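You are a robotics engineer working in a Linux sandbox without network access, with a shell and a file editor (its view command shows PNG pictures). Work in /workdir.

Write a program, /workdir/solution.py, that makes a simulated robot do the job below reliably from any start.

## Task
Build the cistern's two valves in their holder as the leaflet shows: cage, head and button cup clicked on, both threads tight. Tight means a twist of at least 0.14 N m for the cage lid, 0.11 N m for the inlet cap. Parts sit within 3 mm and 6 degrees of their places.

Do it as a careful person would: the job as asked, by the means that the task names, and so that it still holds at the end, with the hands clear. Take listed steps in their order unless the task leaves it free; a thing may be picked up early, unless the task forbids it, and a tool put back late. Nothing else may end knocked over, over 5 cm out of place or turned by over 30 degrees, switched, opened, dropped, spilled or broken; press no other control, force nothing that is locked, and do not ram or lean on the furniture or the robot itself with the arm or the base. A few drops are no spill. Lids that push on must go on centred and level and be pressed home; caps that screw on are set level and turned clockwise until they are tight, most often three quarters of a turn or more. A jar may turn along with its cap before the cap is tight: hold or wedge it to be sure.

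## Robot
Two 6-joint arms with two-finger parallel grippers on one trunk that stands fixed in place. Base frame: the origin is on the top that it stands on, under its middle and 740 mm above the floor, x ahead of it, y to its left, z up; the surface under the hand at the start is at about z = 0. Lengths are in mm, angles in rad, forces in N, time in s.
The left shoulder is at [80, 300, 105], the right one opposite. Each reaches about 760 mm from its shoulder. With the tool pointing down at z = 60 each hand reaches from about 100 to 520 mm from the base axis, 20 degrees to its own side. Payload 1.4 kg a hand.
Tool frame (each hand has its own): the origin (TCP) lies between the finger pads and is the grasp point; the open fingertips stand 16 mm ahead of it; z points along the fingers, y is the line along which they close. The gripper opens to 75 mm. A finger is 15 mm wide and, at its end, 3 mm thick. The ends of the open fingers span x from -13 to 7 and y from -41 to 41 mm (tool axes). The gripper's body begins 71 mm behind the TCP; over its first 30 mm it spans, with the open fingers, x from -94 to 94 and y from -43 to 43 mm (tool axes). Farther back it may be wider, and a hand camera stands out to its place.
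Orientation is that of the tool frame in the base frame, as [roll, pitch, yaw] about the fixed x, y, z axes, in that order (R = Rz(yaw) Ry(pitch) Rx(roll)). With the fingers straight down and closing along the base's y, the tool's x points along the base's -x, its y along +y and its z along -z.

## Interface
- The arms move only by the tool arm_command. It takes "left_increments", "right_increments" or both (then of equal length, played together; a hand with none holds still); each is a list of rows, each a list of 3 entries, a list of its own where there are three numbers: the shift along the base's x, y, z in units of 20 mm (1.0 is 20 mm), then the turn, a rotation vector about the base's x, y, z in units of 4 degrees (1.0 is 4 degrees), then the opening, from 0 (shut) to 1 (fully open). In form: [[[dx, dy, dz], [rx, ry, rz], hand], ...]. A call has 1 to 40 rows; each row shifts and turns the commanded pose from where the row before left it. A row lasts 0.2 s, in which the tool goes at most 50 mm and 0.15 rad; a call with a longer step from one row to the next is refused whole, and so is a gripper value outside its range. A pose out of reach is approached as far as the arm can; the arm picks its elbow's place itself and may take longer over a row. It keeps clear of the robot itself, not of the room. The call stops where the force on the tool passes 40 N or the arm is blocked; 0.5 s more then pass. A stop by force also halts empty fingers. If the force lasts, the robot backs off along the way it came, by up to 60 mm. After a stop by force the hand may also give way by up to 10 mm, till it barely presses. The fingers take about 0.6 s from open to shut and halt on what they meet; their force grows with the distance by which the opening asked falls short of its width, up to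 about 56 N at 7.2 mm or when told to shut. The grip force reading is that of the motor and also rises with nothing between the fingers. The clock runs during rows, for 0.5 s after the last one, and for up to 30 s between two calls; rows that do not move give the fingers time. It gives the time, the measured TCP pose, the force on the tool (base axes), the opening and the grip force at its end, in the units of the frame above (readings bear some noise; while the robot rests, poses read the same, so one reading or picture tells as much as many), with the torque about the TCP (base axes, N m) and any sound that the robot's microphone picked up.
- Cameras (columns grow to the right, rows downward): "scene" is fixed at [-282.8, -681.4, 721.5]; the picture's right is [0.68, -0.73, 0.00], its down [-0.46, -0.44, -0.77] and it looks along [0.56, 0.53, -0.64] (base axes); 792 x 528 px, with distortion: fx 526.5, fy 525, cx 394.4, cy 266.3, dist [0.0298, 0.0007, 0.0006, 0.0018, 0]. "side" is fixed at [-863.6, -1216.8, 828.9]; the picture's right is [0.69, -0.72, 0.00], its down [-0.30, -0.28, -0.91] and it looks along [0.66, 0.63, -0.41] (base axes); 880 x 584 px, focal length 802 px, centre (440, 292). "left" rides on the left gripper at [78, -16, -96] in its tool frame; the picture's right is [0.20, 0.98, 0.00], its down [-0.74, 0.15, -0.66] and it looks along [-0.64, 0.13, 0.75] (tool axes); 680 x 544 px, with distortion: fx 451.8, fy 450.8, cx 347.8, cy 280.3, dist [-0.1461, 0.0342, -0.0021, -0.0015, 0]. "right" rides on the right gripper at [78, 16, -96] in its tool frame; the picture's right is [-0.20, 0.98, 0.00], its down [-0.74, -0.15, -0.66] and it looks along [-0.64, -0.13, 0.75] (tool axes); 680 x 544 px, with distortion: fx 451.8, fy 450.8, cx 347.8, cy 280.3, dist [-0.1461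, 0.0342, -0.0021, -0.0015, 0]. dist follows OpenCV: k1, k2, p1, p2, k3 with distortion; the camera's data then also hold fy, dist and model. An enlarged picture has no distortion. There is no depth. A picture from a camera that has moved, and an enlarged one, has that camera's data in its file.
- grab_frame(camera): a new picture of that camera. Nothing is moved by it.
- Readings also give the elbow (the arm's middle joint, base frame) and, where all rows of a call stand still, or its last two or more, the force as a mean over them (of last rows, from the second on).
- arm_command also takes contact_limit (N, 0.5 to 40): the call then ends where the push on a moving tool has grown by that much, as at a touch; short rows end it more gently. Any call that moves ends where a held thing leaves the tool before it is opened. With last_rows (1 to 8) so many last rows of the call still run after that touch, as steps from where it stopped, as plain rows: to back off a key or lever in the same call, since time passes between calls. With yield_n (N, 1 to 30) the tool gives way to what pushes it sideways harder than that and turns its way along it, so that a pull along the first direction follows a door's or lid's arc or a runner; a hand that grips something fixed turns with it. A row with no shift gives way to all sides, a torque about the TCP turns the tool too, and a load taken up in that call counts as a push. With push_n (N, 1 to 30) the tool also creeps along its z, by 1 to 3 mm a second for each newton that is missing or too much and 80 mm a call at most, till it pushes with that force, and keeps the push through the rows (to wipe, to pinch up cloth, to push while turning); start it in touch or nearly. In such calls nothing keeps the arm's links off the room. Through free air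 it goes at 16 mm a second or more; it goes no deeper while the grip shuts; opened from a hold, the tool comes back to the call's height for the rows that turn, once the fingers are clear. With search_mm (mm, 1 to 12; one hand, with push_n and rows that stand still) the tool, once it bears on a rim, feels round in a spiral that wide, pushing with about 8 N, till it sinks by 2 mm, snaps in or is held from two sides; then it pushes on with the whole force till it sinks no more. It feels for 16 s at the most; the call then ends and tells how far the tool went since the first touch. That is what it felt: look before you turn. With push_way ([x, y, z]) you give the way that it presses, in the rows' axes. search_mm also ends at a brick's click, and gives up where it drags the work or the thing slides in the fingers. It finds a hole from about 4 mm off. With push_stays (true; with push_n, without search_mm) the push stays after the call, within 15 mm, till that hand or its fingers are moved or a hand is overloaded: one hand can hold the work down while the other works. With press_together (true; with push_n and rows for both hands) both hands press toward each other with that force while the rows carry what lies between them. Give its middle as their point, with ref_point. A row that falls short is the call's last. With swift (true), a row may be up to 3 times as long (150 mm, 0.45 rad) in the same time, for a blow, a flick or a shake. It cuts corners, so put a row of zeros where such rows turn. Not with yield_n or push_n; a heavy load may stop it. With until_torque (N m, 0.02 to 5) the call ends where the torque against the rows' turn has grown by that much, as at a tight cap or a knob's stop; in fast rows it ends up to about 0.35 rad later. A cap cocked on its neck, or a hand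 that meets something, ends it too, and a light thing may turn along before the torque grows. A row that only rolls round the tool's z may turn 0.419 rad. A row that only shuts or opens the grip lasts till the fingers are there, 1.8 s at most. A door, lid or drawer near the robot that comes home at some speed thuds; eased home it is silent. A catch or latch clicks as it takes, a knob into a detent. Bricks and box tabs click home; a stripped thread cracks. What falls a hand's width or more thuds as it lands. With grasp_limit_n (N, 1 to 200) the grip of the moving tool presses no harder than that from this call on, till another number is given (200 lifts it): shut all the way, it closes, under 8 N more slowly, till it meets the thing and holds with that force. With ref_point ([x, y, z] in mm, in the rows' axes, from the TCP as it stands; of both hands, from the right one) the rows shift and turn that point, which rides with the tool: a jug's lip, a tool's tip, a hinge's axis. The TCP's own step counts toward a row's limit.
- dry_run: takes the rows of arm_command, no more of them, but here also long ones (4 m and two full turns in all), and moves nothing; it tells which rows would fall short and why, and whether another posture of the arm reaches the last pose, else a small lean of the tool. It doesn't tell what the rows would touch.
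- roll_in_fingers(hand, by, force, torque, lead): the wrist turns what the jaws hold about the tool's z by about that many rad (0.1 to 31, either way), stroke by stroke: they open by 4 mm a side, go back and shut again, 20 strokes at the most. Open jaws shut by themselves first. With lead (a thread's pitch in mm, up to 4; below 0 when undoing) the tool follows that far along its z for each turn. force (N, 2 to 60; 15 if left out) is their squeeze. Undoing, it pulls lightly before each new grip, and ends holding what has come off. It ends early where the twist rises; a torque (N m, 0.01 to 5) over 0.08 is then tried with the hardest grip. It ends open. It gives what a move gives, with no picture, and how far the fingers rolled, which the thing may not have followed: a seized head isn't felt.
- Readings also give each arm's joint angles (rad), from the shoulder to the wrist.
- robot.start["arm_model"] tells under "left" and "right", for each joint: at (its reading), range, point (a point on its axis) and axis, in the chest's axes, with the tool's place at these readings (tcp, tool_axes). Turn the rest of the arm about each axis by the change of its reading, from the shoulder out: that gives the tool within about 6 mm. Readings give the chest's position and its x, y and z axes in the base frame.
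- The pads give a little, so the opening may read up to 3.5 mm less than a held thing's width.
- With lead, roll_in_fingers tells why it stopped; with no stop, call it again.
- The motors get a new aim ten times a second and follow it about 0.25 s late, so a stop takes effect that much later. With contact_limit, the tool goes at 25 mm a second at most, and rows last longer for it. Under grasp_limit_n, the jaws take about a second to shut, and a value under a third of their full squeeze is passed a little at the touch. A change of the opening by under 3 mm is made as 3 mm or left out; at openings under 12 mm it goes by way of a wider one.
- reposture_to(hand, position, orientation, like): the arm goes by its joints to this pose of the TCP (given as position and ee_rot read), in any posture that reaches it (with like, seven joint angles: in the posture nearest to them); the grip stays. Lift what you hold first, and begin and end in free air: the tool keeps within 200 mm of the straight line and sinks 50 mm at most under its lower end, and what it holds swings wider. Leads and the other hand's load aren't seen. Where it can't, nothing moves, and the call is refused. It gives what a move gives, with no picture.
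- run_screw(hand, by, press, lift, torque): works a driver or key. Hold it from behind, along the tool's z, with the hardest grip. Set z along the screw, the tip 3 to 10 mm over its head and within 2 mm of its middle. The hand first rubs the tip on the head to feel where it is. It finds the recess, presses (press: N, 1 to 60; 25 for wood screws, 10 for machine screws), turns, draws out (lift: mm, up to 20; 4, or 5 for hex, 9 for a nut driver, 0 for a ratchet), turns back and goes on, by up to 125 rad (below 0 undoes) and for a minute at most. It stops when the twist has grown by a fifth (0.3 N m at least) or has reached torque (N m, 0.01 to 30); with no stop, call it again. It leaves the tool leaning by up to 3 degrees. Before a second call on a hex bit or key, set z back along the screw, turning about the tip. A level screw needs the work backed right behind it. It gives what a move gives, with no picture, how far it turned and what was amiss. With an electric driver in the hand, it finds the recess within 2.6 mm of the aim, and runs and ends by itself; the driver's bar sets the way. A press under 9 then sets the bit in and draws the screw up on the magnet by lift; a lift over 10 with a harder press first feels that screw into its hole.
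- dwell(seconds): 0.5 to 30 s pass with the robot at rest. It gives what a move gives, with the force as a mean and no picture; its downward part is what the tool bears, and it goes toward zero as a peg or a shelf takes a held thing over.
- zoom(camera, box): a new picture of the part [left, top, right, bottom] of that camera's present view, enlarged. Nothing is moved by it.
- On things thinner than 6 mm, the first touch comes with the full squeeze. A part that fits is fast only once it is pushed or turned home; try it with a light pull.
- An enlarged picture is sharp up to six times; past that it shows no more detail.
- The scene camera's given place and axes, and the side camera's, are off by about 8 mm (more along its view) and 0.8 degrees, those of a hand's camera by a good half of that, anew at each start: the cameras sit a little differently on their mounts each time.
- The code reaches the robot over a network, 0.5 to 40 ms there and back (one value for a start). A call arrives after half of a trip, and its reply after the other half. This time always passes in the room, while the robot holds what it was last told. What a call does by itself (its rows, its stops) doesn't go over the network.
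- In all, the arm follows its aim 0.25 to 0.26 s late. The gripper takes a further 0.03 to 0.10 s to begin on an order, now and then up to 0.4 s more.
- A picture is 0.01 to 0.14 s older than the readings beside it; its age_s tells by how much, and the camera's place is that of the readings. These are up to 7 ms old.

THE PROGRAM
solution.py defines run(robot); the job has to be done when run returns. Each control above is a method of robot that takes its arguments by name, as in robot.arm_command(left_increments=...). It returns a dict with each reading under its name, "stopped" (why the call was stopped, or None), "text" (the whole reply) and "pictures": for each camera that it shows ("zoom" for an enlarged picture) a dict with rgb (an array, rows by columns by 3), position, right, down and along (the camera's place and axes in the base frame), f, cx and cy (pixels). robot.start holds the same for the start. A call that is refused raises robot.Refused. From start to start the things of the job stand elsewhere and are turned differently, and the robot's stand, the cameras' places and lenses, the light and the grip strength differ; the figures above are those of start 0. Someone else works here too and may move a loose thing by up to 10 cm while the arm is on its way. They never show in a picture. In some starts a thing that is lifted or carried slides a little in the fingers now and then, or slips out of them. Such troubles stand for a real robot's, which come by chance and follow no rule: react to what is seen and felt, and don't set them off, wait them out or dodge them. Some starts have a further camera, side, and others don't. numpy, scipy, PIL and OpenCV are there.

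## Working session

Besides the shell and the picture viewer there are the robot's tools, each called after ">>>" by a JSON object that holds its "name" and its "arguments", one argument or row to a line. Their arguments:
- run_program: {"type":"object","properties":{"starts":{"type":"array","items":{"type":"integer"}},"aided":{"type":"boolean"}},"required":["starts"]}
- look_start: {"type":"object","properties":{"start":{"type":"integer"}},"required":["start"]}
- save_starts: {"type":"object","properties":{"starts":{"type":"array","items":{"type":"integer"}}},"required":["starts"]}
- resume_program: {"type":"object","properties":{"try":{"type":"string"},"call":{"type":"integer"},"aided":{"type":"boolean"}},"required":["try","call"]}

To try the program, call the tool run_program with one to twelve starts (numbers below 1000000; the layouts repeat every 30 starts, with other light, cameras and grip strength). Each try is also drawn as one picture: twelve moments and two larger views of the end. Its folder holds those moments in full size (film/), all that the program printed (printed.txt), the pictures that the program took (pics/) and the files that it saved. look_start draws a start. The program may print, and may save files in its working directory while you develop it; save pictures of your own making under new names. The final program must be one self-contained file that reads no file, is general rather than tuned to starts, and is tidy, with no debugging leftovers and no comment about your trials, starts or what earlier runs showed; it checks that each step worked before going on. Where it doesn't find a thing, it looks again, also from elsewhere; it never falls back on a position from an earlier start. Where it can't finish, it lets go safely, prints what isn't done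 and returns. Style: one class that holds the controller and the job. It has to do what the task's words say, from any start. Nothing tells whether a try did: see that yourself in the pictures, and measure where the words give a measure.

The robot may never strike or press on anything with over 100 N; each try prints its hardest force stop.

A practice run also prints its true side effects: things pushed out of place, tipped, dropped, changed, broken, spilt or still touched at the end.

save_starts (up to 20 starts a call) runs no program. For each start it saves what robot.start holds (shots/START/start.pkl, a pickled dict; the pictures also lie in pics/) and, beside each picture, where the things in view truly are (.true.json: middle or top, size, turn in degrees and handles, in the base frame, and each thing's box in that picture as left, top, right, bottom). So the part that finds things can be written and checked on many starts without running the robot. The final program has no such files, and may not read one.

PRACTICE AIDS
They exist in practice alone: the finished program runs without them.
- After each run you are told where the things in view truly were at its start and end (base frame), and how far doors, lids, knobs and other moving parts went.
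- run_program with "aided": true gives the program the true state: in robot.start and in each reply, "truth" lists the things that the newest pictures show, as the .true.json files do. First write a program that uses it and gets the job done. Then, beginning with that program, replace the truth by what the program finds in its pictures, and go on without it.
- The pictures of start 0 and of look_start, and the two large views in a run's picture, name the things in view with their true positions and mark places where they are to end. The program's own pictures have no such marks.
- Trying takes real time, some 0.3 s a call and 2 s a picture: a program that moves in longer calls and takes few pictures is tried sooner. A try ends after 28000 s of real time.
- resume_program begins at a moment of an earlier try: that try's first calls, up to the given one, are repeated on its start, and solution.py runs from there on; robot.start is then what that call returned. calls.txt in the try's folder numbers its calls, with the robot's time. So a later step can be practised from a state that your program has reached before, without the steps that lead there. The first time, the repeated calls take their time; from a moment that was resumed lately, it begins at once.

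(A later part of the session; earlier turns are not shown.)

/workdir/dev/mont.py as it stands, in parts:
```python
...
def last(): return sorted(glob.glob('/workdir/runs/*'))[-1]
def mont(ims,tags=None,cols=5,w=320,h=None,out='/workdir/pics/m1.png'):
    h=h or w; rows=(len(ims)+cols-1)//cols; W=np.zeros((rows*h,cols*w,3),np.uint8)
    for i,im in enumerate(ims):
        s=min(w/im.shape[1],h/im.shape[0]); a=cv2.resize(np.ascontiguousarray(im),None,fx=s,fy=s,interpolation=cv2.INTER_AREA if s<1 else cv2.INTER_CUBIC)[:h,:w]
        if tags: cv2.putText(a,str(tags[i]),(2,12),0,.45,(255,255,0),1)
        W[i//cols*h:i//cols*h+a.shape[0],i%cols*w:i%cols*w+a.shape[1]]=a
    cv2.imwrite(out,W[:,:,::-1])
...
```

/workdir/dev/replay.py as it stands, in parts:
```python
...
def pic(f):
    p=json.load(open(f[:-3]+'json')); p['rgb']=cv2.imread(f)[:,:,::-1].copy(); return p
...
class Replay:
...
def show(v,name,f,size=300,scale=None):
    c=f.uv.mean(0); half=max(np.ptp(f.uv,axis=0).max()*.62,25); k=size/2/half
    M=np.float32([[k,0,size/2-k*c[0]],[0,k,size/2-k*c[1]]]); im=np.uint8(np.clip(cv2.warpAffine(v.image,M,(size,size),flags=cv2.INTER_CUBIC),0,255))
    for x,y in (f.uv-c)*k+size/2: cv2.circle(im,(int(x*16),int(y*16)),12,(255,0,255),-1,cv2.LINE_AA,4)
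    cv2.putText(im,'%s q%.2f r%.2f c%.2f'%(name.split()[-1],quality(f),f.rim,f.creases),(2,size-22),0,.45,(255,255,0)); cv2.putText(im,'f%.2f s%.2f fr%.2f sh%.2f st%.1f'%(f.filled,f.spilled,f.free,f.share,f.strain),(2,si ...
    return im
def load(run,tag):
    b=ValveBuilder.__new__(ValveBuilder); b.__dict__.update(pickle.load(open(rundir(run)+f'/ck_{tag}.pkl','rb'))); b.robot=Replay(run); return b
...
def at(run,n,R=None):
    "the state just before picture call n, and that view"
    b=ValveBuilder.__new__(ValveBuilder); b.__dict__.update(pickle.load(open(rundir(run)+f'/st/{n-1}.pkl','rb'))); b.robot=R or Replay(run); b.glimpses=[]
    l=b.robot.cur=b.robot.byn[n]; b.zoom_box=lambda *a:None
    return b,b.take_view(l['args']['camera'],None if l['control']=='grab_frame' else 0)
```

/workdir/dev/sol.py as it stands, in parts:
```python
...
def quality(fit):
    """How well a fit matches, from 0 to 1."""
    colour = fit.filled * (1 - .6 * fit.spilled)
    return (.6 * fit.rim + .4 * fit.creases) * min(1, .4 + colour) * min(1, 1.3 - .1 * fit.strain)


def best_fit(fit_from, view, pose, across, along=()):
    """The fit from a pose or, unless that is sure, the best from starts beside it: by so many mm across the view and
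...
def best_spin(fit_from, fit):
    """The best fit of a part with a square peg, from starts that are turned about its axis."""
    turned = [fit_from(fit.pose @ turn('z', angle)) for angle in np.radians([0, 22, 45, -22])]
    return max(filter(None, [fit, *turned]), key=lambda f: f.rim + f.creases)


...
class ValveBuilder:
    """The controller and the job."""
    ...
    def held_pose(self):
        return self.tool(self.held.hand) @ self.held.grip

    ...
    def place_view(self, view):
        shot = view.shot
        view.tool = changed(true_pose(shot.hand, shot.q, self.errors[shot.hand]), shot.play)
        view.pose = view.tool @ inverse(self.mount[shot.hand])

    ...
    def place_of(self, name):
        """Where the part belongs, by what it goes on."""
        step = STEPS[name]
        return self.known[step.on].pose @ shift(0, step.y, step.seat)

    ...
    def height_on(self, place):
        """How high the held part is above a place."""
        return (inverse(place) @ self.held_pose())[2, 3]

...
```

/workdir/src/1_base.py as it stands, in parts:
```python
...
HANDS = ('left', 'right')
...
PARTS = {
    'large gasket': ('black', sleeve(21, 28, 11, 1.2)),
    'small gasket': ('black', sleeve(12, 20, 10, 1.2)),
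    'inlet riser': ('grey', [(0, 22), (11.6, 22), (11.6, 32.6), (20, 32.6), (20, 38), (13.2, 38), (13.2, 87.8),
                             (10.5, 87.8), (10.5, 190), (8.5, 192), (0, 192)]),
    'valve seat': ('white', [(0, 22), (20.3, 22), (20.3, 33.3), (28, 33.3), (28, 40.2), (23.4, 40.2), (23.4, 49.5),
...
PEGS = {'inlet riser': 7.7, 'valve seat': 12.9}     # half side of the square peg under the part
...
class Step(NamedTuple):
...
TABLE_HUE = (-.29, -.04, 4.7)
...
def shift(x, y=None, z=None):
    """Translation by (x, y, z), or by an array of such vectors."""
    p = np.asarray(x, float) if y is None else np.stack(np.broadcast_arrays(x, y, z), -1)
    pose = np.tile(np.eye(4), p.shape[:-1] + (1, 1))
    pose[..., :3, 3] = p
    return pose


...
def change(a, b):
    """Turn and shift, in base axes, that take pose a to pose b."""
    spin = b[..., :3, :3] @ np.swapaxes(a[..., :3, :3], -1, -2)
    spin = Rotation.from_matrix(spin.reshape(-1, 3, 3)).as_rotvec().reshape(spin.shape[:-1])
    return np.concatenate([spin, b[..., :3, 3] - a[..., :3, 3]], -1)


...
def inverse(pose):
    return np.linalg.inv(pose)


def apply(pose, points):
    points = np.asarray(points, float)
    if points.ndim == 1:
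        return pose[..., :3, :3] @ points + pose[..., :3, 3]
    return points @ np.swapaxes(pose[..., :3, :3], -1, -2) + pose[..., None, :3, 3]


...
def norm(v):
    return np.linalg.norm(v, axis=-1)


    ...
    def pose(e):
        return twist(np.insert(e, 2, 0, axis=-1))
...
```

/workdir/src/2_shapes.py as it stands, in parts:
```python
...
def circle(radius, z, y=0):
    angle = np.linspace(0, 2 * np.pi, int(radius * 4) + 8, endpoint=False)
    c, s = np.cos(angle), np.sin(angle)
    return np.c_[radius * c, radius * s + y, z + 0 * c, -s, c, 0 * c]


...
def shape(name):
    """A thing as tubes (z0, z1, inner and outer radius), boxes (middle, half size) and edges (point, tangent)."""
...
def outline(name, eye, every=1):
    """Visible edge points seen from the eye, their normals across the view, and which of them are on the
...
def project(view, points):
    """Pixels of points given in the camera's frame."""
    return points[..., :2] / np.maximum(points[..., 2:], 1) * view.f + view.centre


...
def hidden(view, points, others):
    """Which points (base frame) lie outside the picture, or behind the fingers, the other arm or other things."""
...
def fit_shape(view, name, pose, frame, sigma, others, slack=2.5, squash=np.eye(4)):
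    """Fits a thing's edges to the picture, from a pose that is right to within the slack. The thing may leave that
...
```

```bash
cd /workdir/dev; ls ../runs/021_start0/v | tr '\n' ' ' | cut -c1-900; for s in 1 3 4; do echo; echo S$s; grep -v 'lower\|  held\|known' ../runs/021_start$s/out.txt | cut -c1-130; done
```

```text
0001l.jpg 0004r.jpg 0008l.jpg 0010r.jpg 0012l.jpg 0014r.jpg 0016r.jpg 0018r.jpg 0020l.jpg 0023l.jpg 0025r.jpg 0027r.jpg 0031r.jpg 0033r.jpg 0034lz.jpg 0036r.jpg 0037lz.jpg 0041r.jpg 0042lz.jpg 0050r.jpg 0051lz.jpg 0053r.jpg 0055r.jpg 0061r.jpg 0063r.jpg 0064lz.jpg 0068r.jpg 0069lz.jpg 0077r.jpg 0078lz.jpg 0081l.jpg 0083r.jpg 0085r.jpg 0089r.jpg 0092l.jpg 0094r.jpg 0099r.jpg 0101r.jpg 0103r.jpg 0108r.jpg 0111r.jpg 0112lz.jpg 0117r.jpg 0118lz.jpg 0120r.jpg 0121lz.jpg 0123r.jpg 0124lz.jpg 0148r.jpg 0149lz.jpg 0153r.jpg 0154lz.jpg 0160r.jpg 0161lz.jpg 0164r.jpg 0165lz.jpg 0170r.jpg 0171lz.jpg 0174r.jpg 0175lz.jpg 0199r.jpg 0200lz.jpg 0204r.jpg 0205lz.jpg 0207r.jpg 0208lz.jpg 0210r.jpg 0211lz.jpg 0215r.jpg 0216lz.jpg 0249r.jpg 0251r.jpg 0252lz.jpg 0256r.jpg 0257lz.jpg 0264r.jpg 0265lz.jpg 0272r.jpg 0273lz.jpg 0280r.jpg 0281lz.jpg 0314r.jpg 0315lz.jpg 0320r.jpg 0321lz.jpg 0325r.jpg 0326lz.jpg 

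S1
20 CHECKPOINT survey t39 c7
20 plan large gasket cost 0.3 right h11 t25 open 31 rest None
29 gripped 6.90 7.00 50.30
41   lay [ 2.7 -1.5  5.6] [-0.6  0.8  0. ]
42   lay [ 2.1 -2.5 -0.4] [-0.6  0.8  0. ]
43   lay [-1.5  2.   0.5] [-0.6  0.8  0. ]
44   lay [-0.1  1.2  0.1] [-0.6  0.8  0. ]
45   lay [0.2 1.  0.2] [-0.6  0.8  0. ]
45 down 0.30 0.00
49 check 0.61 0.59
49   off deg[-1.7 -0.3  0. ] mm[0.2 0.2 0.5]
49 CHECKPOINT large gasket t78 c10
49 plan small gasket cost 1.4 right h10 t45 open 32 rest None
56 gripped 8.20 8.00 9.30
68   lay [-1.3  2.3  6.4] [ 0.5 -0.9  0. ]
69   lay [-0.9  2.4  1.2] [ 0.5 -0.9  0. ]
70   lay [ 0.8 -1.2  1.3] [ 0.5 -0.9  0. ]
71   lay [ 1.2 -0.1  1.7] [ 0.5 -0.9  0. ]
72   lay [1.  0.  1.7] [ 0.5 -0.9  0. ]
72 down 1.77 0.00
76 check 0.68 0.70
76   off deg[-2.9  0.1 -0. ] mm[ 0.6 -1.5  0.5]
76 CHECKPOINT small gasket t106 c12
76 plan inlet riser cost 7.8 right h120 t-60 open 45 rest (array([222., 188.]), array([ 0.7, -0.7, -0.1]))
86 gripped 19.90 21.00 39.30
103 plan inlet riser cost 2.1 right h95 t65 open 45 rest None
118 gripped 19.90 21.00 39.60
324 SETBACK inlet riser it does not go on
440 SETBACK inlet riser the place is out of reach
441 SETBACK inlet riser the place is out of reach
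441 Setback('inlet riser')

S3
14 forget half flush stud
24 CHECKPOINT survey t42 c8
24 plan large gasket cost 0.3 right h11 t25 open 31 rest None
33 gripped 6.80 7.00 39.30
46   lay [-0.4 -2.   7.5] [-0.4  0.9  0. ]
47   lay [ 0.8 -2.9  3.1] [-0.4  0.9  0. ]
48   lay [-1.5  3.7  3.2] [-0.4  0.9  0. ]
49   lay [-2.1  4.7  3.8] [-0.4  0.9  0. ]
50   lay [-1.8  4.5  3.9] [-0.4  0.9  0. ]
50 down 3.58 0.00
54 check 0.84 0.58
54   off deg[4.4 1.  0. ] mm[-1.5  6.6  2.4]
54 SETBACK large gasket it is not right down
54 plan large gasket cost 0.3 right h11 t25 open 31 rest None
61 gripped 6.40 7.00 40.00
70   lay [2.  0.1 4.6] [-1.  -0.1  0. ]
71   lay [ 1.9 -0.9  1.3] [-1.  -0.1  0. ]
72   lay [-1.2 -0.1  1.7] [-1.  -0.1  0. ]
73   lay [-0.9  0.5  2.2] [-1.  -0.1  0. ]
74   lay [-0.7  0.4  2.1] [-1.  -0.1  0. ]
74 down 2.43 0.00
78 check 0.67 0.81
78   off deg[ 0.2 -0.3 -0. ] mm[-0.6  1.   1.4]
78 CHECKPOINT large gasket t103 c14
78 plan small gasket cost 1.3 right h10 t35 open 32 rest None
82 forget inlet riser
85 gripped 8.10 8.00 21.70
98   lay [-1.8 -4.5  5.3] [0.4 0.9 0. ]
99   lay [ 0.8 -3.7  2.9] [0.4 0.9 0. ]
100   lay [1.2 1.  1. ] [0.4 0.9 0. ]
101   lay [ 1.4 -1.1  0.9] [0.4 0.9 0. ]
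102   lay [ 1.4 -1.3  1.1] [0.4 0.9 0. ]
102 down 1.19 0.00
106 check 0.63 0.80
106   off deg[-0.7  0.  -0. ] mm[1.6 0.9 1.3]
106 CHECKPOINT small gasket t133 c17
108 SETBACK inlet riser no hand can take it
108 SETBACK inlet riser no hand can take it
108 SETBACK inlet riser no hand can take it
108 Setback('inlet riser')

S4
30 CHECKPOINT survey t45 c8
30 plan large gasket cost 0.3 left h11 t25 open 31 rest None
39 gripped 7.20 7.00 11.70
50   lay [ 3.2 -2.1  5. ] [-0.6  0.8  0. ]
51   lay [ 2.9 -1.6  2.2] [-0.6  0.8  0. ]
52   lay [-0.5  1.9 -0.4] [-0.6  0.8  0. ]
53   lay [ 0.4  1.2 -0.3] [-0.6  0.8  0. ]
54   lay [ 0.6  1.2 -0.3] [-0.6  0.8  0. ]
54 down -0.26 0.00
58 check 0.63 0.64
58   off deg[-2.  0. -0.] mm[0.6 0.5 0.5]
58 CHECKPOINT large gasket t78 c11
58 plan small gasket cost 2.1 left h10 t35 open 32 rest None
64 gripped 7.80 8.00 35.80
76   lay [3.5 0.3 5.1] [-1.   0.3  0. ]
77   lay [ 3.1 -0.3  1.1] [-1.   0.3  0. ]
78   lay [-2.6  1.9  0.8] [-1.   0.3  0. ]
79   lay [-2.   2.4  0.9] [-1.   0.3  0. ]
80   lay [0.  1.  0.4] [-1.   0.3  0. ]
80 down 0.43 0.00
84 check 0.70 0.85
84   off deg[-0.  -0.2  0. ] mm[0.7 0.9 1. ]
84 CHECKPOINT small gasket t110 c14
84 plan inlet riser cost 3.9 left h65 t65 open 39 rest None
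89 forget inlet riser
89 SETBACK inlet riser it is no longer where it was
91 plan inlet riser cost 4.8 left h97 t90 open 45 rest None
98 gripped 19.80 21.00 36.60
238 SETBACK inlet riser it does not go on
251 plan inlet riser cost 1.4 right h65 t65 open 50 rest None
262 gripped 24.90 26.40 36.10
411 SETBACK inlet riser it does not go on
411 Setback('inlet riser')
```

```bash
cd /workdir/dev; export OMP_NUM_THREADS=1; cat mont.py; python - <<'EOF'
from replay import *
ims=[];lab=[]
for run,ns in (('021_start0',(51,78,124)),('021_start1',(49,76)),('021_start4',(58,))):
    R=Replay(run)
    for n in ns:
        im=pic(R.byn[n]['file'])['rgb']; h,w=im.shape[:2]; im=im[h//2-170:h//2+170,w//2-170:w//2+170]
        ims.append(np.uint8(255*(cv2.resize(im,(520,520),interpolation=cv2.INTER_CUBIC)/255)**.6)); lab.append(run[-1]+':'+str(n))
mont(ims,lab,3,520)
EOF
```

```text
import numpy as np, cv2, pickle, glob
def last(): return sorted(glob.glob('/workdir/runs/*'))[-1]
def mont(ims,tags=None,cols=5,w=320,h=None,out='/workdir/pics/m1.png'):
    h=h or w; rows=(len(ims)+cols-1)//cols; W=np.zeros((rows*h,cols*w,3),np.uint8)
    for i,im in enumerate(ims):
        s=min(w/im.shape[1],h/im.shape[0]); a=cv2.resize(np.ascontiguousarray(im),None,fx=s,fy=s,interpolation=cv2.INTER_AREA if s<1 else cv2.INTER_CUBIC)[:h,:w]
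        if tags: cv2.putText(a,str(tags[i]),(2,12),0,.45,(255,255,0),1)
        W[i//cols*h:i//cols*h+a.shape[0],i%cols*w:i%cols*w+a.shape[1]]=a
    cv2.imwrite(out,W[:,:,::-1])
import os
if os.path.exists("/workdir/pics/m1.png"): os.remove("/workdir/pics/m1.png")
```

View /workdir/pics/m1.png

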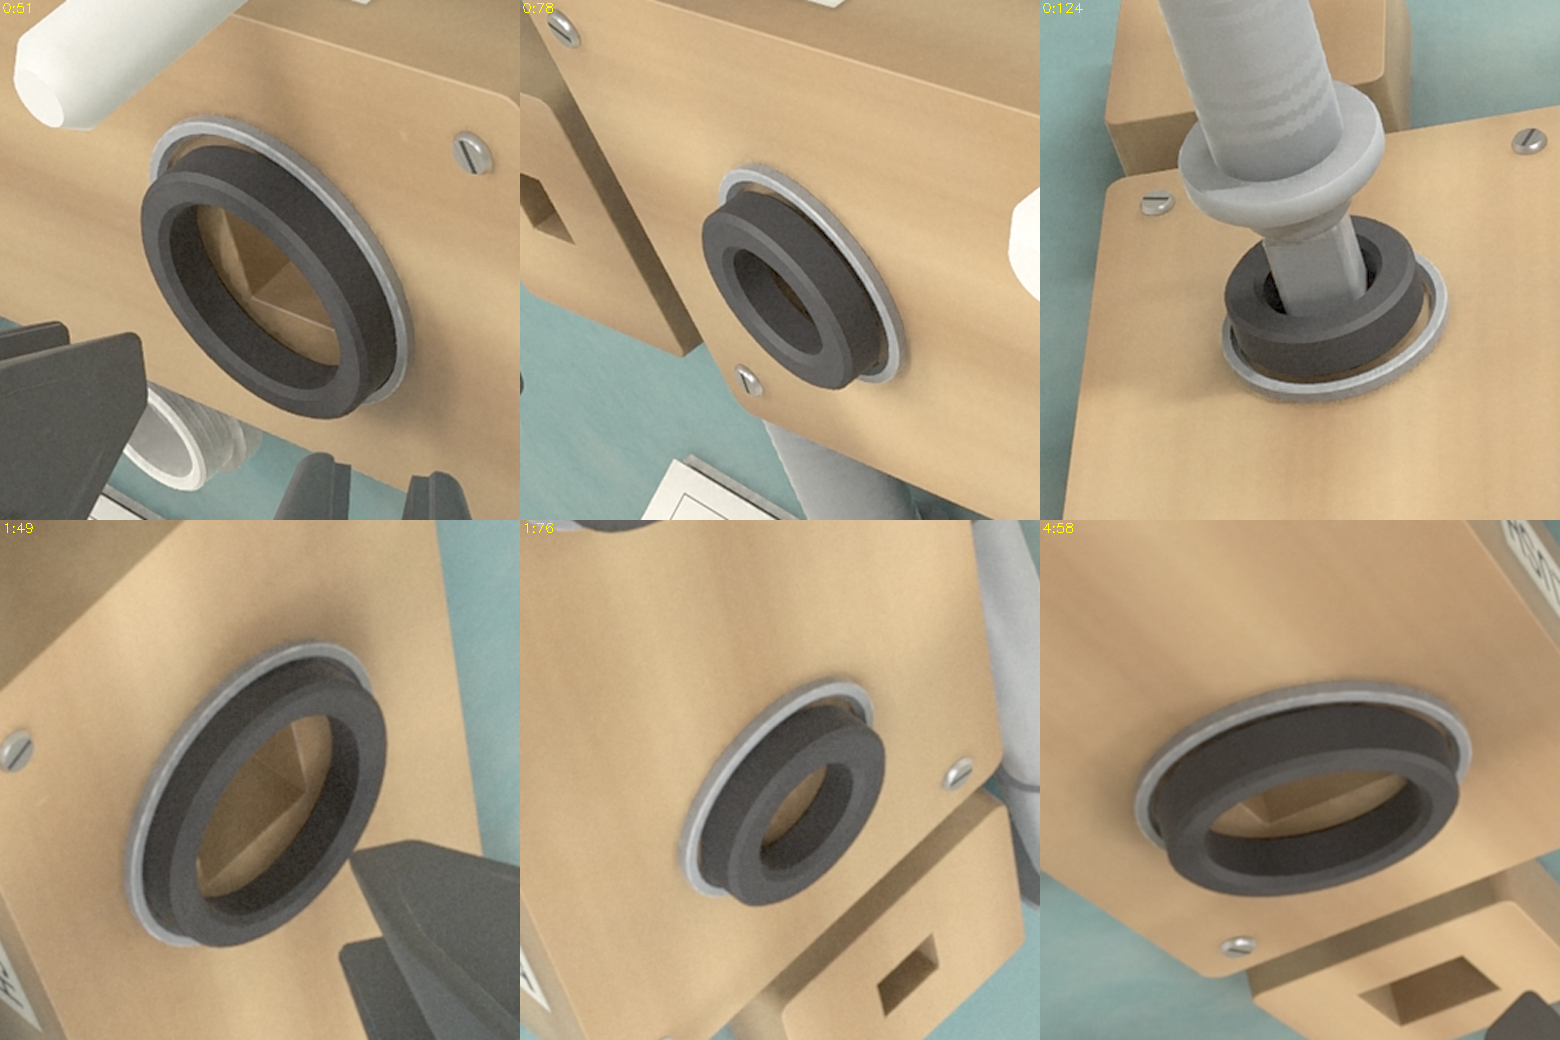

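```bash
cd /workdir/dev; export OMP_NUM_THREADS=1; python - <<'EOF'
from replay import *
ims=[];lab=[]
for run,ns in (('021_start0',(112,118,252,281,455,459,503,510)),):
    R=Replay(run)
    for n in ns:
        b,v=at(run,n,R); p=b.held_pose(); c=project(v,apply(inverse(v.pose)@p,(0,0,14))); S=400
        k=S/(62*v.f/norm(p[:3,3]-v.pose[:3,3]))
        im=cv2.warpAffine(v.image,np.float32([[k,0,S/2-k*c[0]],[0,k,S/2-k*c[1]]]),(S,S),flags=cv2.INTER_CUBIC)
        ims.append(np.uint8(255*np.clip(im/255,0,1)**.8)); lab.append(run[-1]+':'+str(n))
mont(ims,lab,4,400)
EOF
```

```text
(no output)
```

View /workdir/pics/m1.png

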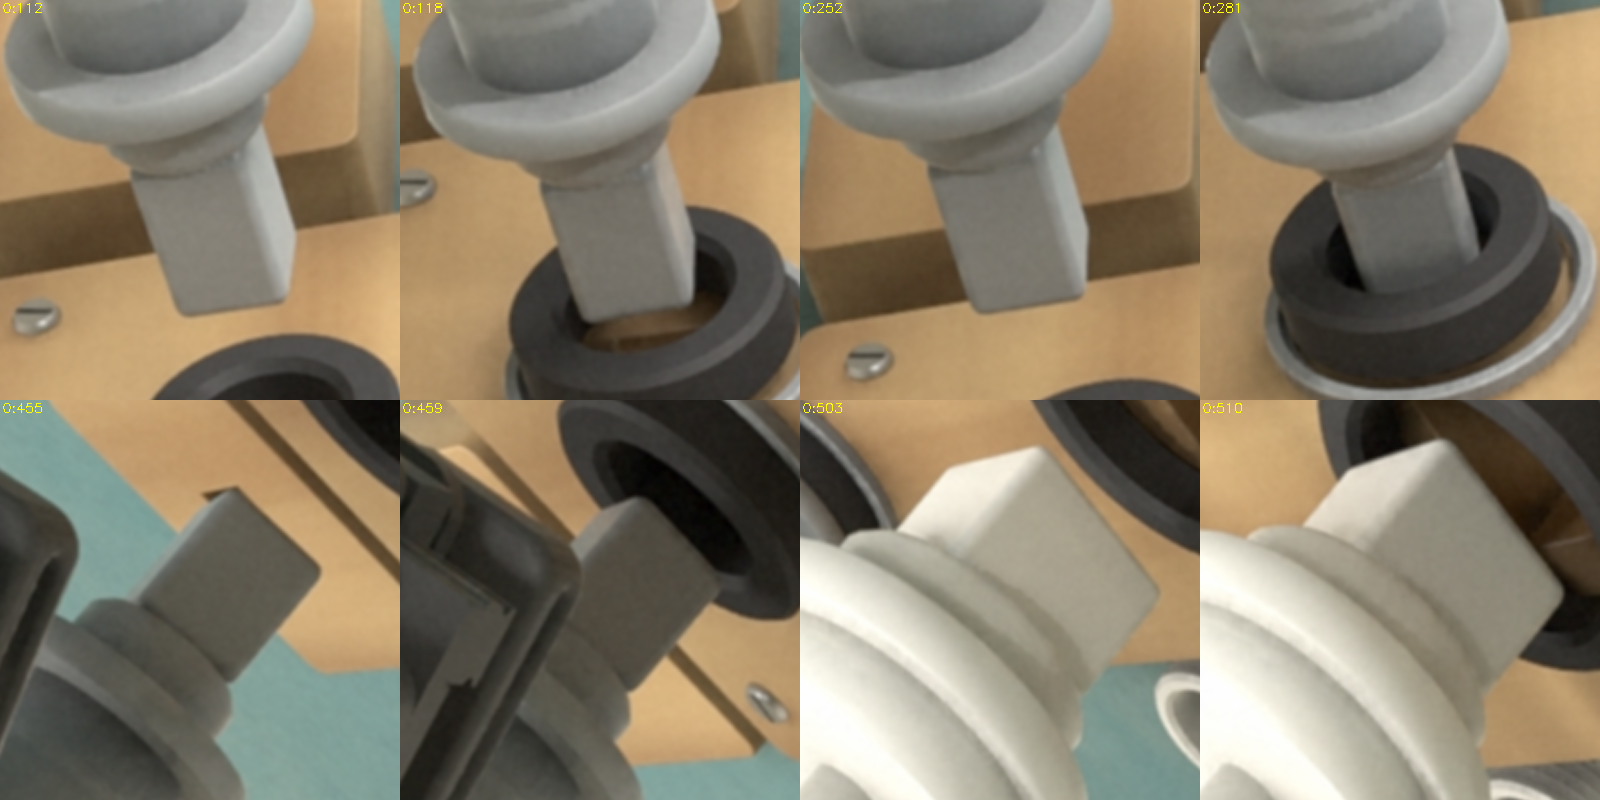

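```bash
cd /workdir/dev; export OMP_NUM_THREADS=1; cat > ov.py <<'EOF'
# ov.py cols size halfmm RUN:n,n ...  final estimates (state after the picture) drawn on picture n, around the held part's foot or a named thing (RUN:n@name)
from replay import *
Rs={}; ims=[]; lab=[]; S=int(sys.argv[2]); half=float(sys.argv[3])
for a in sys.argv[4:]:
    run,ns=a.split(':'); R=Rs.setdefault(run,Replay(run)); sts=sorted(int(f[:-4]) for f in os.listdir(R.dir+'/st'))
    for n in ns.split(','):
        n,_,nm=n.partition('@'); n=int(n); b,v=at(run,n,R); cnt=len(b.shots)
        nx=[k for k in sts if k>=n]; a2=ValveBuilder.__new__(ValveBuilder); a2.__dict__.update(pickle.load(open(R.dir+'/st/%d.pkl'%(nx[0] if nx else n-1),'rb')))
        idx=v.shot.index if v.shot.index is not None else cnt
        if idx<len(a2.shots): v.shot=a2.shots[idx]
        a2.place_view(v)
        things=list(a2.known.values())
        if b.held:
            t=[t for t in a2.things if t.name==b.held.name][-1]; things.append(t)
        if nm: t=[t for t in a2.things if nm in t.name][-1]; p=apply(t.pose,shape(t.name).middle)
        else: p=apply(things[-1].pose,(0,0,3))
        c=project(v,apply(inverse(v.pose),p)); k=S/(2*half*v.f/norm(p-v.pose[:3,3]))
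        im=cv2.warpAffine(v.image,np.float32([[k,0,S/2-k*c[0]],[0,k,S/2-k*c[1]]]),(S,S),flags=cv2.INTER_CUBIC); im=np.uint8(255*np.clip(im/255,0,1)**.7)
        for t in things:
            pts,_,_=outline(t.name,apply(inverse(t.pose),v.pose[:3,3])); pts=apply(t.pose,pts)
            pts=pts[~hidden(v,pts,[o for o in things if o is not t])]
            col=(255,0,0) if b.held and t is things[-1] else (0,0,255) if t.name=='holder' else (0,255,0)
            for x,y in (project(v,apply(inverse(v.pose),pts))-c)*k+S/2:
                if 0<x<S and 0<y<S: cv2.circle(im,(int(x*16),int(y*16)),16,col,-1,cv2.LINE_AA,4)
        ims.append(im); lab.append(run[-1]+':'+str(n))
mont(ims,lab,int(sys.argv[1]),S)
EOF
python ov.py 3 530 42 021_start0:117,118,124,165,510,516
```

```text
(no output)
```

View /workdir/pics/m1.png

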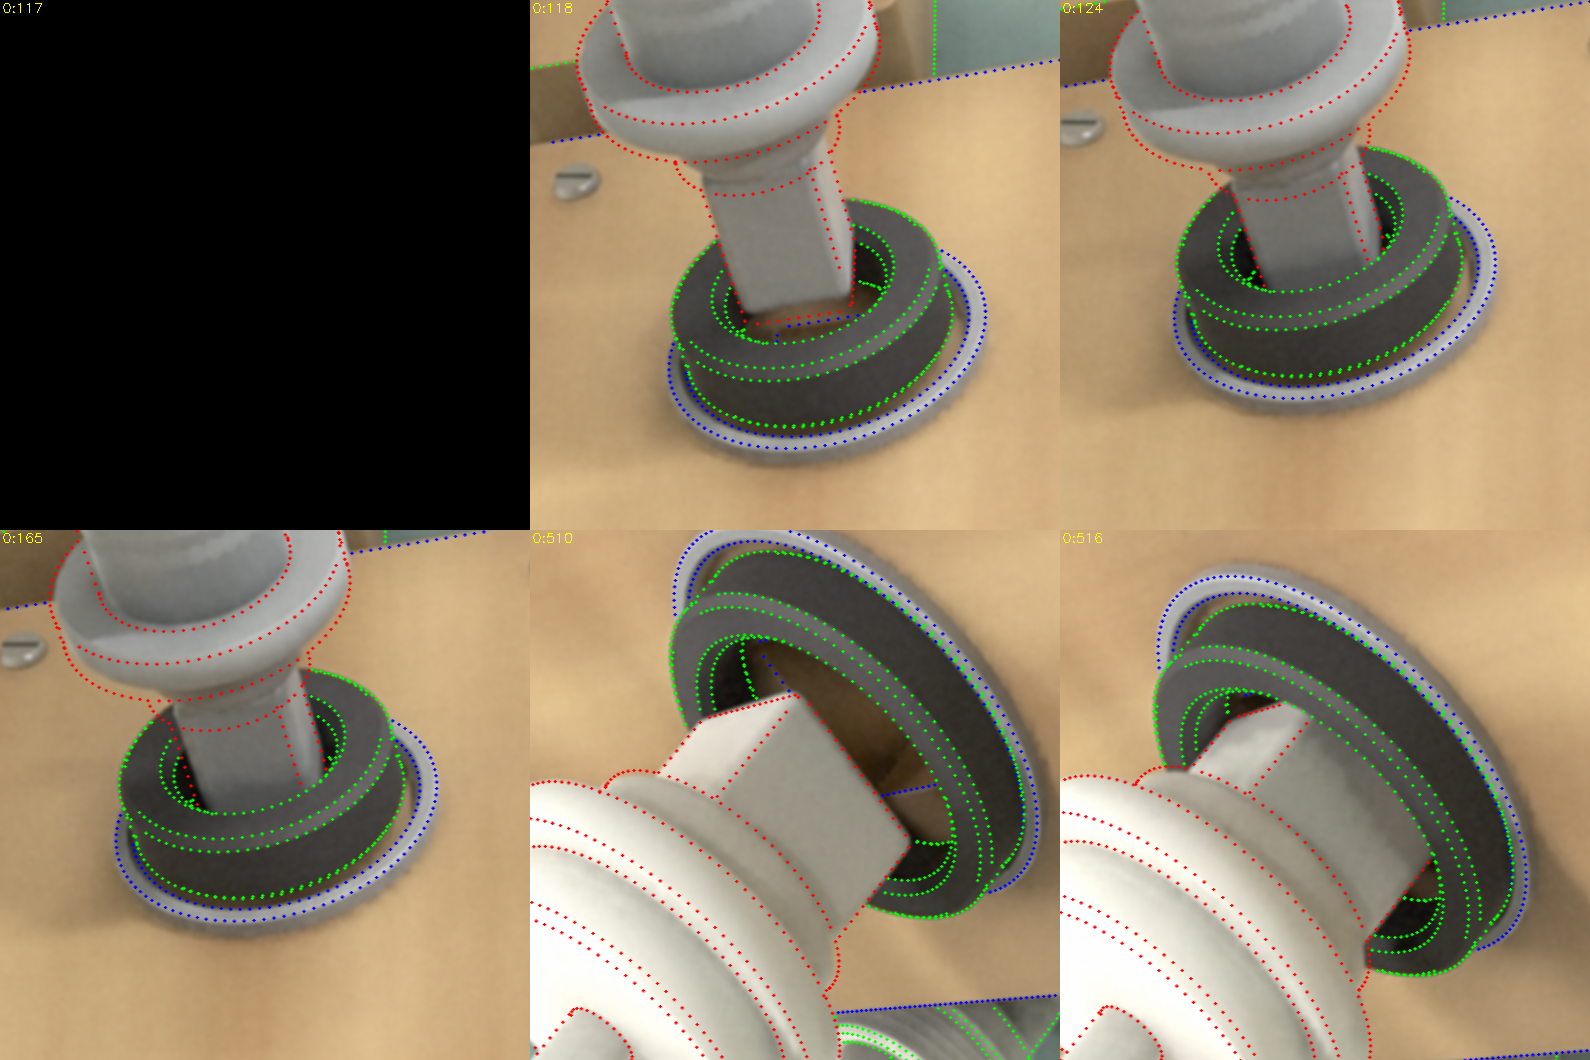

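```bash
cd /workdir/dev; cat prof2.py; export OMP_NUM_THREADS=1; python - <<'EOF'
from replay import *
ims=[];lab=[]
for run in ('021_start1','021_start4'):
    R=Replay(run); k=0
    for l in R.shots:
        if l['control']!='zoom' or l['n']<100: continue
        b,v=at(run,l['n'],R)
        if not b.held or b.height_on(b.place_of(b.held.name))<33: continue
        k+=1
        if k%4!=1: continue
        p=b.held_pose(); c=project(v,apply(inverse(v.pose)@p,(0,0,24))); S=400
        k2=S/(62*v.f/norm(p[:3,3]-v.pose[:3,3]))
        im=cv2.warpAffine(v.image,np.float32([[k2,0,S/2-k2*c[0]],[0,k2,S/2-k2*c[1]]]),(S,S),flags=cv2.INTER_CUBIC)
        ims.append(np.uint8(255*np.clip(im/255,0,1)**.8)); lab.append(run[-1]+':'+str(l['n']))
mont(ims[:12],lab,4,400)
EOF
```

```text
from replay import *
M={
'inlet riser':(lambda n,a,b,c,d,r,t,p:[(0,22),(n,22),(n,a),(20,a),(20,b),(c,b),(c,d),(r,d),(r,192-t),(r-t,192),(0,192)],[11.7,32,38,13.2,87.2,10.5,2,7.8]),
'valve seat':(lambda n,a,b,c,d,e,r,t,p:[(0,22),(n,22),(n,a),(28,a),(28,b),(c,b),(c,d-e),(c-e,d),(r,d),(r,153-t),(r-t,153),(0,153)],[19.7,33,40,23.3,51,1.4,5.1,1.8,12.9]),
'height ring':(lambda r,R,c,l:sleeve(r,R,14,c,l),[11,16.9,.4,1.1]),
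'flush seal':(lambda r,l,a,b,m,s:[(r,l),(r+l,0),(21,0),(21,a),(b,a),(b,16),(r+m,16),(r,16-m)],[5.4,1.3,3.8,9.3,.8,.7]),
'lift tube':(lambda r,l,a,b,c,m:[(r,l),(r+l,0),(17,0),(17,a),(b,a),(b,86-c),(b-c,86),(r+m,86),(r,86-m)],[5.4,1.4,3.6,10.9,1.3,.8]),
'inlet float':(lambda r,c,l:sleeve(r,27,48,c,l),[11.3,2.4,1.6]),
'flush float':(lambda r,c,l:sleeve(r,21.5,36,c,l),[11.6,1.5,1.5]),
'inlet head':(lambda r,l,d,a,b,c,e,f,g,h:[(0,d),(r,d),(r,l),(r+l,0),(a,0),(a,b),(21,b),(21,c),(e,c),(e,38-f),(e-f,38),(g,38),(g,h),(0,h)],[11,1.5,19.5,16,20,26,18,.9,14.8,24]),
'valve cage':(lambda r,l,a,b,c,d:[(r,l),(r+l,0),(28,0),(28,a),(b,a),(b,120-d),(b-d,120),(c,120),(c,a-2),(r,a-2)],[24,1.2,106,23.8,21,.6]),
'inlet diaphragm':(lambda R,a,b,c,H,s:[(0,0),(R,0),(R,a),(b,a),(b,H-c),(b-c,H),(0,H)],[13.4,4.2,6,1.1,26.7,.7]),
'inlet cap':(lambda r,l,d,h,a,b,c:[(0,27),(h,27),(h,d),(r,d),(r,l),(r+l,0),(22.5,0),(22.5,a),(b,a),(b,30-c),(b-c,30),(0,30)],[18.5,1.2,12.3,7,15.4,11.2,1.4]),
'cage lid':(lambda r,l,d,h,a,b,c:[(h,d),(r,d),(r,l),(r+l,0),(28,0),(28,a),(b,a),(b,28-c),(b-c,28),(h,28)],[24.3,1.2,13,8.9,15.7,12.9,1.2]),
'button cup':(lambda r,l,d,a,b,R,c,e,f:[(0,d),(r,d),(r,l),(r+l,0),(a,0),(a,b),(R,b),(R,27),(c+e,27),(c,27-e),(c,f),(0,f)],[13.3,1.4,12.5,17,13.5,24.9,21.6,1.3,15.1]),
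'full flush ring':(lambda r,c,l:sleeve(r,21,22,c,l),[9.4,1.2,1.4]),
'half flush stud':(lambda R,c,d,H:[(0,0),(R-d,0),(R,d),(R,H-c),(R-c,H),(0,H)],[8.9,1.2,.5,31]),
}
EXTRA=('inlet riser','valve seat','flush seal','inlet diaphragm')
def setp(name,x):
    PARTS[name]=(PARTS[name][0],M[name][0](*x)); shape.cache_clear()
    if name in PEGS: PEGS[name]=x[-1]
def gather(name):
    data=[]
    for run in ('019_start0','019_start1','020_start0','020_start1'):
        R=Rs.setdefault(run,Replay(run)); idx=IDX.setdefault(run,{}); 
        if not idx:
            for l in R.shots:
                st=pickle.load(open(R.dir+'/st/%d.pkl'%(l['n']-1),'rb')); idx[l['n']]=(st['held'] and st['held'].name,l['where'])
        ns=[n for n,(h,w) in idx.items() if h==name and 'measure_held' in w]
        for n in [n for i,n in enumerate(ns) if R.byn[n]['control']=='zoom' or i in(0,3)]:
            b,v=at(run,n,R); h=b.held
            if name=='inlet diaphragm': h.grip=at(run,ns[0],R)[0].held.grip
            T=b.tool(h.hand); w=b.width(h.hand); pose=T@h.grip
            data.append(SimpleNamespace(v=v,pose=pose,T=T,w=w,W=h.width,n=n,run=run))
        if ns:
            for n in [n for n,(h,w) in idx.items() if n<ns[0] and 'pick' in w and 'make_way' not in w][-2:]:
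                b,v=at(run,n,R); data.append(SimpleNamespace(v=v,pose=b.known[name].pose,T=None,n=n,run=run))
    return data
def fit(name,d,x,pose=None):
    sq=np.eye(4)
    if d.T is not None and name in('flush seal','inlet diaphragm'): sq=d.T@np.diag([1,min(1,(d.w+x[-1])/d.W),1,1])@inverse(d.T)
    p=d.pose if pose is None else pose
    return fit_shape(d.v,name,p,shift(p[:3,3]),(.04,.04,.05,2,2,2),[],1,sq)
Rs={};IDX={}
for name in list(M)[int(sys.argv[1])::int(sys.argv[2])]:
    x=np.array(M[name][1],float); setp(name,x); data=gather(name)
    for d in data:
        f=best_fit(lambda p:fit(name,d,x,p),d.v,d.pose,(2,4)); d.q=quality(f) if f else 0
        if f: d.pose=f.pose
    data=[d for d in data if d.q>.45]
    def score(x): setp(name,x); fs=[fit(name,d,x) for d in data]; return -np.mean([.6*f.rim+.4*f.creases if f else 0 for f in fs]),fs
    s0=score(x)[0]
    for step in (.8,.4,.2,.1):
        s,fs=score(x)
        for d,f in zip(data,fs): d.pose=f.pose if f else d.pose
        s,fs=score(x)
        for i in range(len(x)):
            for sg in (1,-1):
                moved=False
                while True:
                    y=x.copy(); y[i]+=sg*step
                    if y[i]<.3: break
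                    t,_=score(y)
                    if t<s-.001: x,s,moved=y,t,True
                    else: break
                if moved: break
    s,fs=score(x); print(name,len(data),'%.2f %.2f'%(s0,s),x.round(1).tolist(),[int(quality(f)*100) for f in fs if f],flush=True)
    pickle.dump([show(d.v,name,f,400) for d,f in zip(data,fs) if f],open('/tmp/prof_%s.pkl'%name.replace(' ','_'),'wb'))
```

View /workdir/pics/m1.png

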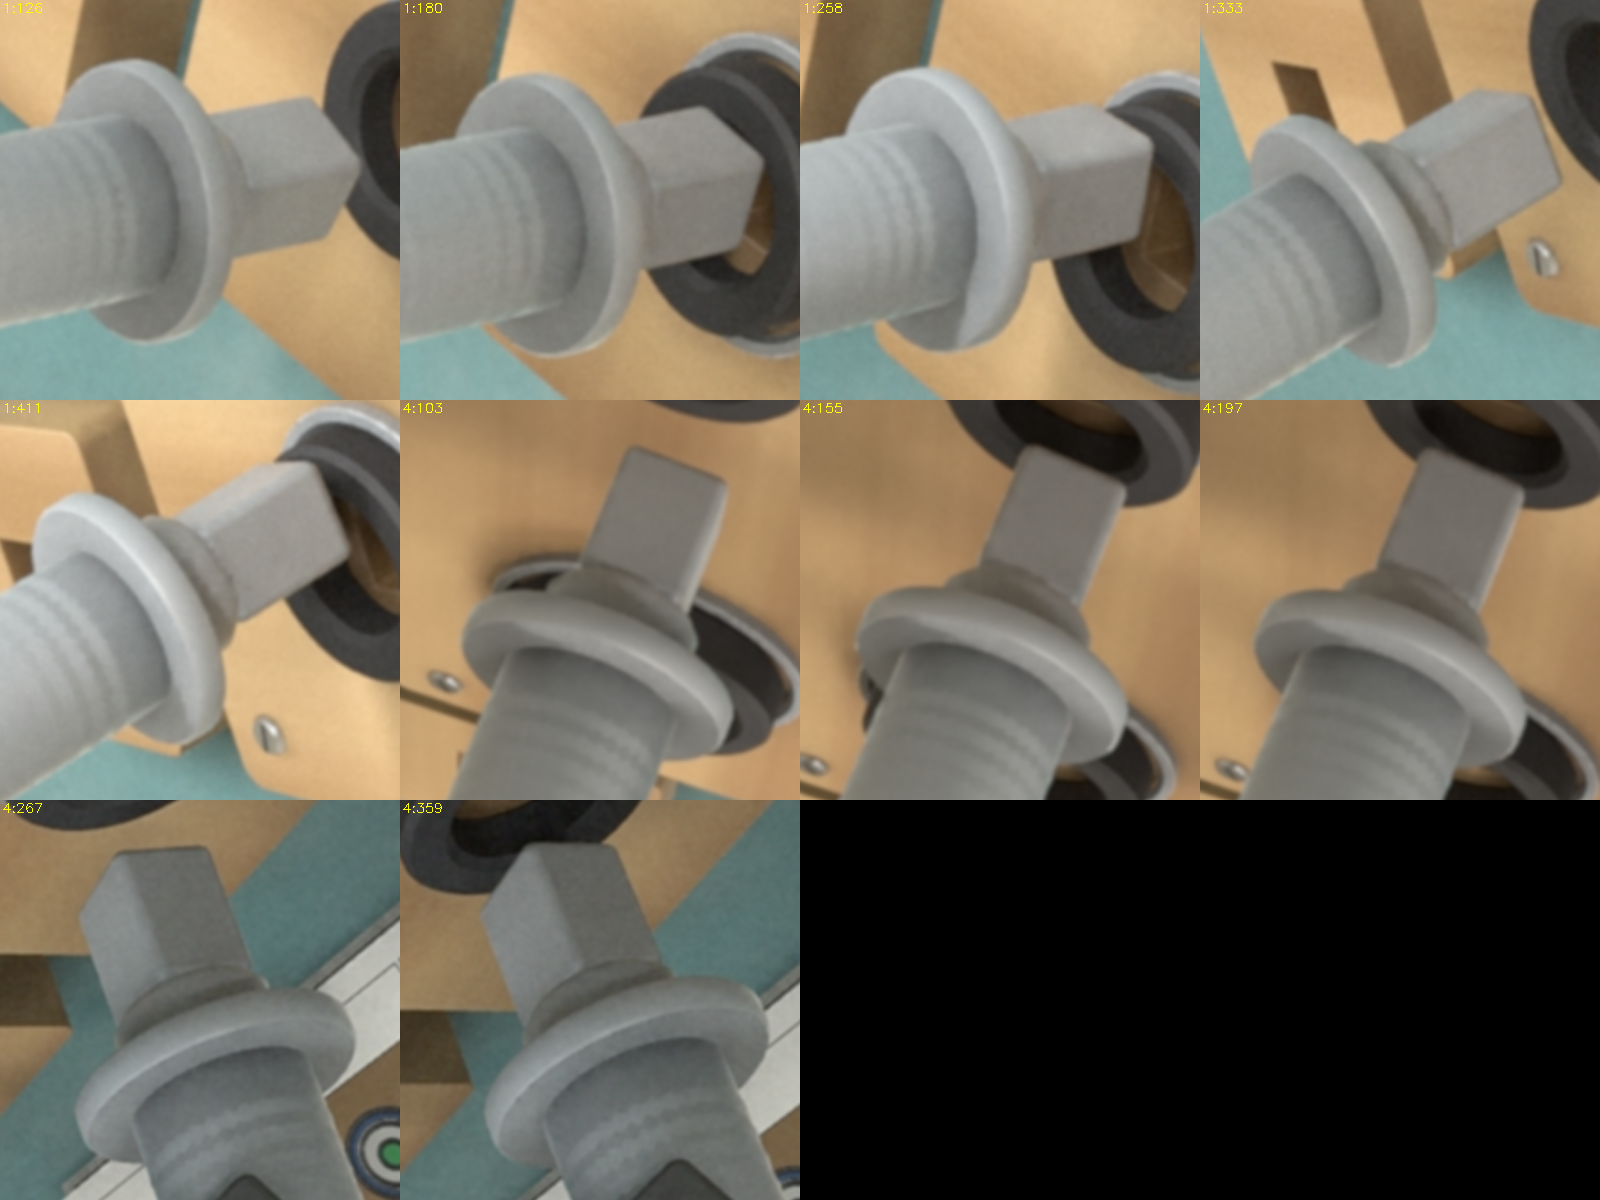

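```bash
cd /workdir/dev; export OMP_NUM_THREADS=1; cat > prof3.py <<'EOF'
from replay import *
M={
'inlet riser':(lambda n,k,a,b,R,c,d,r,t,p:[(0,22),(n-k,22),(n,22+k),(n,a),(R,a),(R,b),(c,b),(c,d),(r,d),(r,192-t),(r-t,192),(0,192)],[11.6,1.5,32,37.5,20,13.2,87.8,10.5,2,7.7]),
'valve seat':(lambda n,k,a,b,R,c,d,e,r,t,p:[(0,22),(n-k,22),(n,22+k),(n,a),(R,a),(R,b),(c,b),(c,d-e),(c-e,d),(r,d),(r,153-t),(r-t,153),(0,153)],[20.4,1.5,33.3,40.2,28,23.4,51,1.4,5.1,2,12.9]),
}
def setp(name,x):
    PARTS[name]=(PARTS[name][0],M[name][0](*x)); shape.cache_clear(); PEGS[name]=x[-1]
name=list(M)[int(sys.argv[1])]; x=np.array(M[name][1],float); setp(name,x); data=[]
for run in ('019_start0','019_start1','020_start0','020_start1','021_start0','021_start1','021_start4'):
    R=Replay(run); last={}
    for l in R.shots:
        if 'measure_held' not in l['where']: continue
        st=pickle.load(open(R.dir+'/st/%d.pkl'%(l['n']-1),'rb'))
        if not st['held'] or st['held'].name!=name: continue
        b,v=at(run,l['n'],R); pose=b.held_pose(); rel=inverse(v.pose)@pose; key=l['control']
        if b.height_on(b.place_of(name))<34 and norm((inverse(b.place_of(name))@pose)[:2,3])<15: continue
        if key in last and norm(change(last[key],rel)[:3])<.1: continue
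        last[key]=rel; data.append(SimpleNamespace(v=v,pose=pose,n=l['n'],run=run,z=key=='zoom'))
def fit(d,p): return fit_shape(d.v,name,p,shift(p[:3,3]),(.04,.04,.15,2,2,2),[],1)
for d in data:
    f=best_fit(lambda p:fit(d,p),d.v,d.pose,(2,4),(2,))
    if f: f=best_spin(lambda p:fit(d,p),f); d.pose=f.pose
    d.q=quality(f) if f else 0
data=[d for d in data if d.q>.5]; print(len(data),sum(d.z for d in data),flush=True)
def score(x): setp(name,x); fs=[fit(d,d.pose) for d in data]; return -np.average([.6*f.rim+.4*f.creases if f else 0 for f in fs],weights=[1+d.z for d in data]),fs
s0=score(x)[0]
for step in (.8,.4,.4,.2,.1):
    s,fs=score(x)
    for d,f in zip(data,fs): d.pose=(best_spin(lambda p:fit(d,p),f).pose if step>.3 else f.pose) if f else d.pose
    s,fs=score(x)
    for i in range(len(x)+1):
        for sg in (1,-1):
            moved=False
            while True:
                y=x.copy()
                if i<len(x): y[i]+=sg*step
                else: y[2:4]+=sg*step; y[6]+=sg*step
                if y.min()<.3: break
                t,_=score(y)
                if t<s-.0007: x,s,moved=y,t,True
                else: break
            if moved: break
    print(step,'%.3f'%s,x.round(1).tolist(),flush=True)
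s,fs=score(x); print(name,'%.3f %.3f'%(s0,s),[int(quality(f)*100) for f,d in zip(fs,data) if f and d.z])
ims=[]
for d,f in zip(data,fs):
    if f and d.z:
        f.uv=f.uv[norm(f.uv-project(d.v,apply(inverse(d.v.pose)@f.pose,(0,0,20))))<30*d.v.f/norm(f.pose[:3,3]-d.v.pose[:3,3])]
        if len(f.uv)>20: ims.append(show(d.v,name,f,400))
mont(ims[:12],None,4,400,out='/workdir/pics/m%s.png'%(int(sys.argv[1])+1))
EOF
(python prof3.py 1 > /tmp/p1.txt 2>&1 &) ; timeout 560 python prof3.py 0; cat /tmp/p1.txt
```

```text
Traceback (most recent call last):
  File "/workdir/dev/prof3.py", line 15, in <module>
    b,v=at(run,l['n'],R); pose=b.held_pose(); rel=inverse(v.pose)@pose; key=l['control']
        ~~^^^^^^^^^^^^^^
  File "/workdir/dev/replay.py", line 37, in at
    return b,b.take_view(l['args']['camera'],None if l['control']=='grab_frame' else 0)
             ~~~~~~~~~~~^^^^^^^^^^^^^^^^^^^^^^^^^^^^^^^^^^^^^^^^^^^^^^^^^^^^^^^^^^^^^^^
  File "/workdir/dev/sol.py", line 1043, in take_view
    view = make_view(picture, np.median(self.tables[hand][:25], 0))
                                        ^^^^^^^^^^^
AttributeError: 'ValveBuilder' object has no attribute 'tables'. Did you mean: 'table'?Traceback (most recent call last):
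  File "/workdir/dev/prof3.py", line 15, in <module>
    b,v=at(run,l['n'],R); pose=b.held_pose(); rel=inverse(v.pose)@pose; key=l['control']
        ~~^^^^^^^^^^^^^^
  File "/workdir/dev/replay.py", line 37, in at
    return b,b.take_view(l['args']['camera'],None if l['control']=='grab_frame' else 0)
             ~~~~~~~~~~~^^^^^^^^^^^^^^^^^^^^^^^^^^^^^^^^^^^^^^^^^^^^^^^^^^^^^^^^^^^^^^^
  File "/workdir/dev/sol.py", line 1043, in take_view
    view = make_view(picture, np.median(self.tables[hand][:25], 0))
                                        ^^^^^^^^^^^
AttributeError: 'ValveBuilder' object has no attribute 'tables'. Did you mean: 'table'?
```

View /workdir/pics/m1.png

```text
The path /workdir/pics/m1.png does not exist. Please provide a valid path.
```

```bash
cd /workdir/dev; export OMP_NUM_THREADS=1; python - <<'EOF'
s=open('replay.py').read()
s=s.replace("b.robot=R or Replay(run); b.glimpses=[]\n","b.robot=R or Replay(run); b.glimpses=[]\n    if not hasattr(b,'tables'): b.tables={h:[np.array(TABLE_HUE)] for h in HANDS}\n")
open('replay.py','w').write(s)
EOF
(python prof3.py 1 > /tmp/p1.txt 2>&1 &) ; timeout 560 python prof3.py 0; cat /tmp/p1.txt
```

```text
40 14
0.8 -0.766 [11.6, 1.5, 32.0, 37.5, 20.0, 13.2, 87.8, 10.5, 2.0, 7.7]
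0.4 -0.787 [11.6, 1.5, 32.0, 37.1, 20.0, 13.2, 87.4, 10.5, 2.0, 7.7]
0.4 -0.794 [11.6, 1.5, 32.0, 37.1, 19.6, 13.2, 87.4, 10.5, 2.0, 7.7]
0.2 -0.801 [11.6, 1.5, 32.0, 37.1, 19.6, 13.2, 87.2, 10.5, 2.0, 7.5]
0.1 -0.807 [11.5, 1.5, 32.0, 37.1, 19.6, 13.1, 87.1, 10.5, 2.0, 7.5]
inlet riser -0.760 -0.807 [75, 80, 77, 75, 71, 84, 72, 73, 79, 78, 78, 79, 75, 82]
12 9
0.8 -0.745 [20.4, 1.5, 33.3, 41.0, 28.0, 23.4, 51.0, 1.4, 5.1, 2.0, 12.9]
0.4 -0.756 [20.4, 1.5, 33.3, 40.6, 28.0, 23.4, 51.0, 1.4, 5.1, 2.4, 12.9]
0.4 -0.756 [20.4, 1.5, 33.3, 40.6, 28.0, 23.4, 51.0, 1.4, 5.1, 2.4, 12.9]
0.2 -0.756 [20.4, 1.5, 33.3, 40.6, 28.0, 23.4, 51.0, 1.4, 5.1, 2.4, 12.9]
0.1 -0.757 [20.4, 1.5, 33.3, 40.6, 28.0, 23.4, 51.0, 1.4, 5.1, 2.4, 12.8]
valve seat -0.738 -0.757 [68, 74, 78, 81, 70, 67, 75, 71, 78]
```

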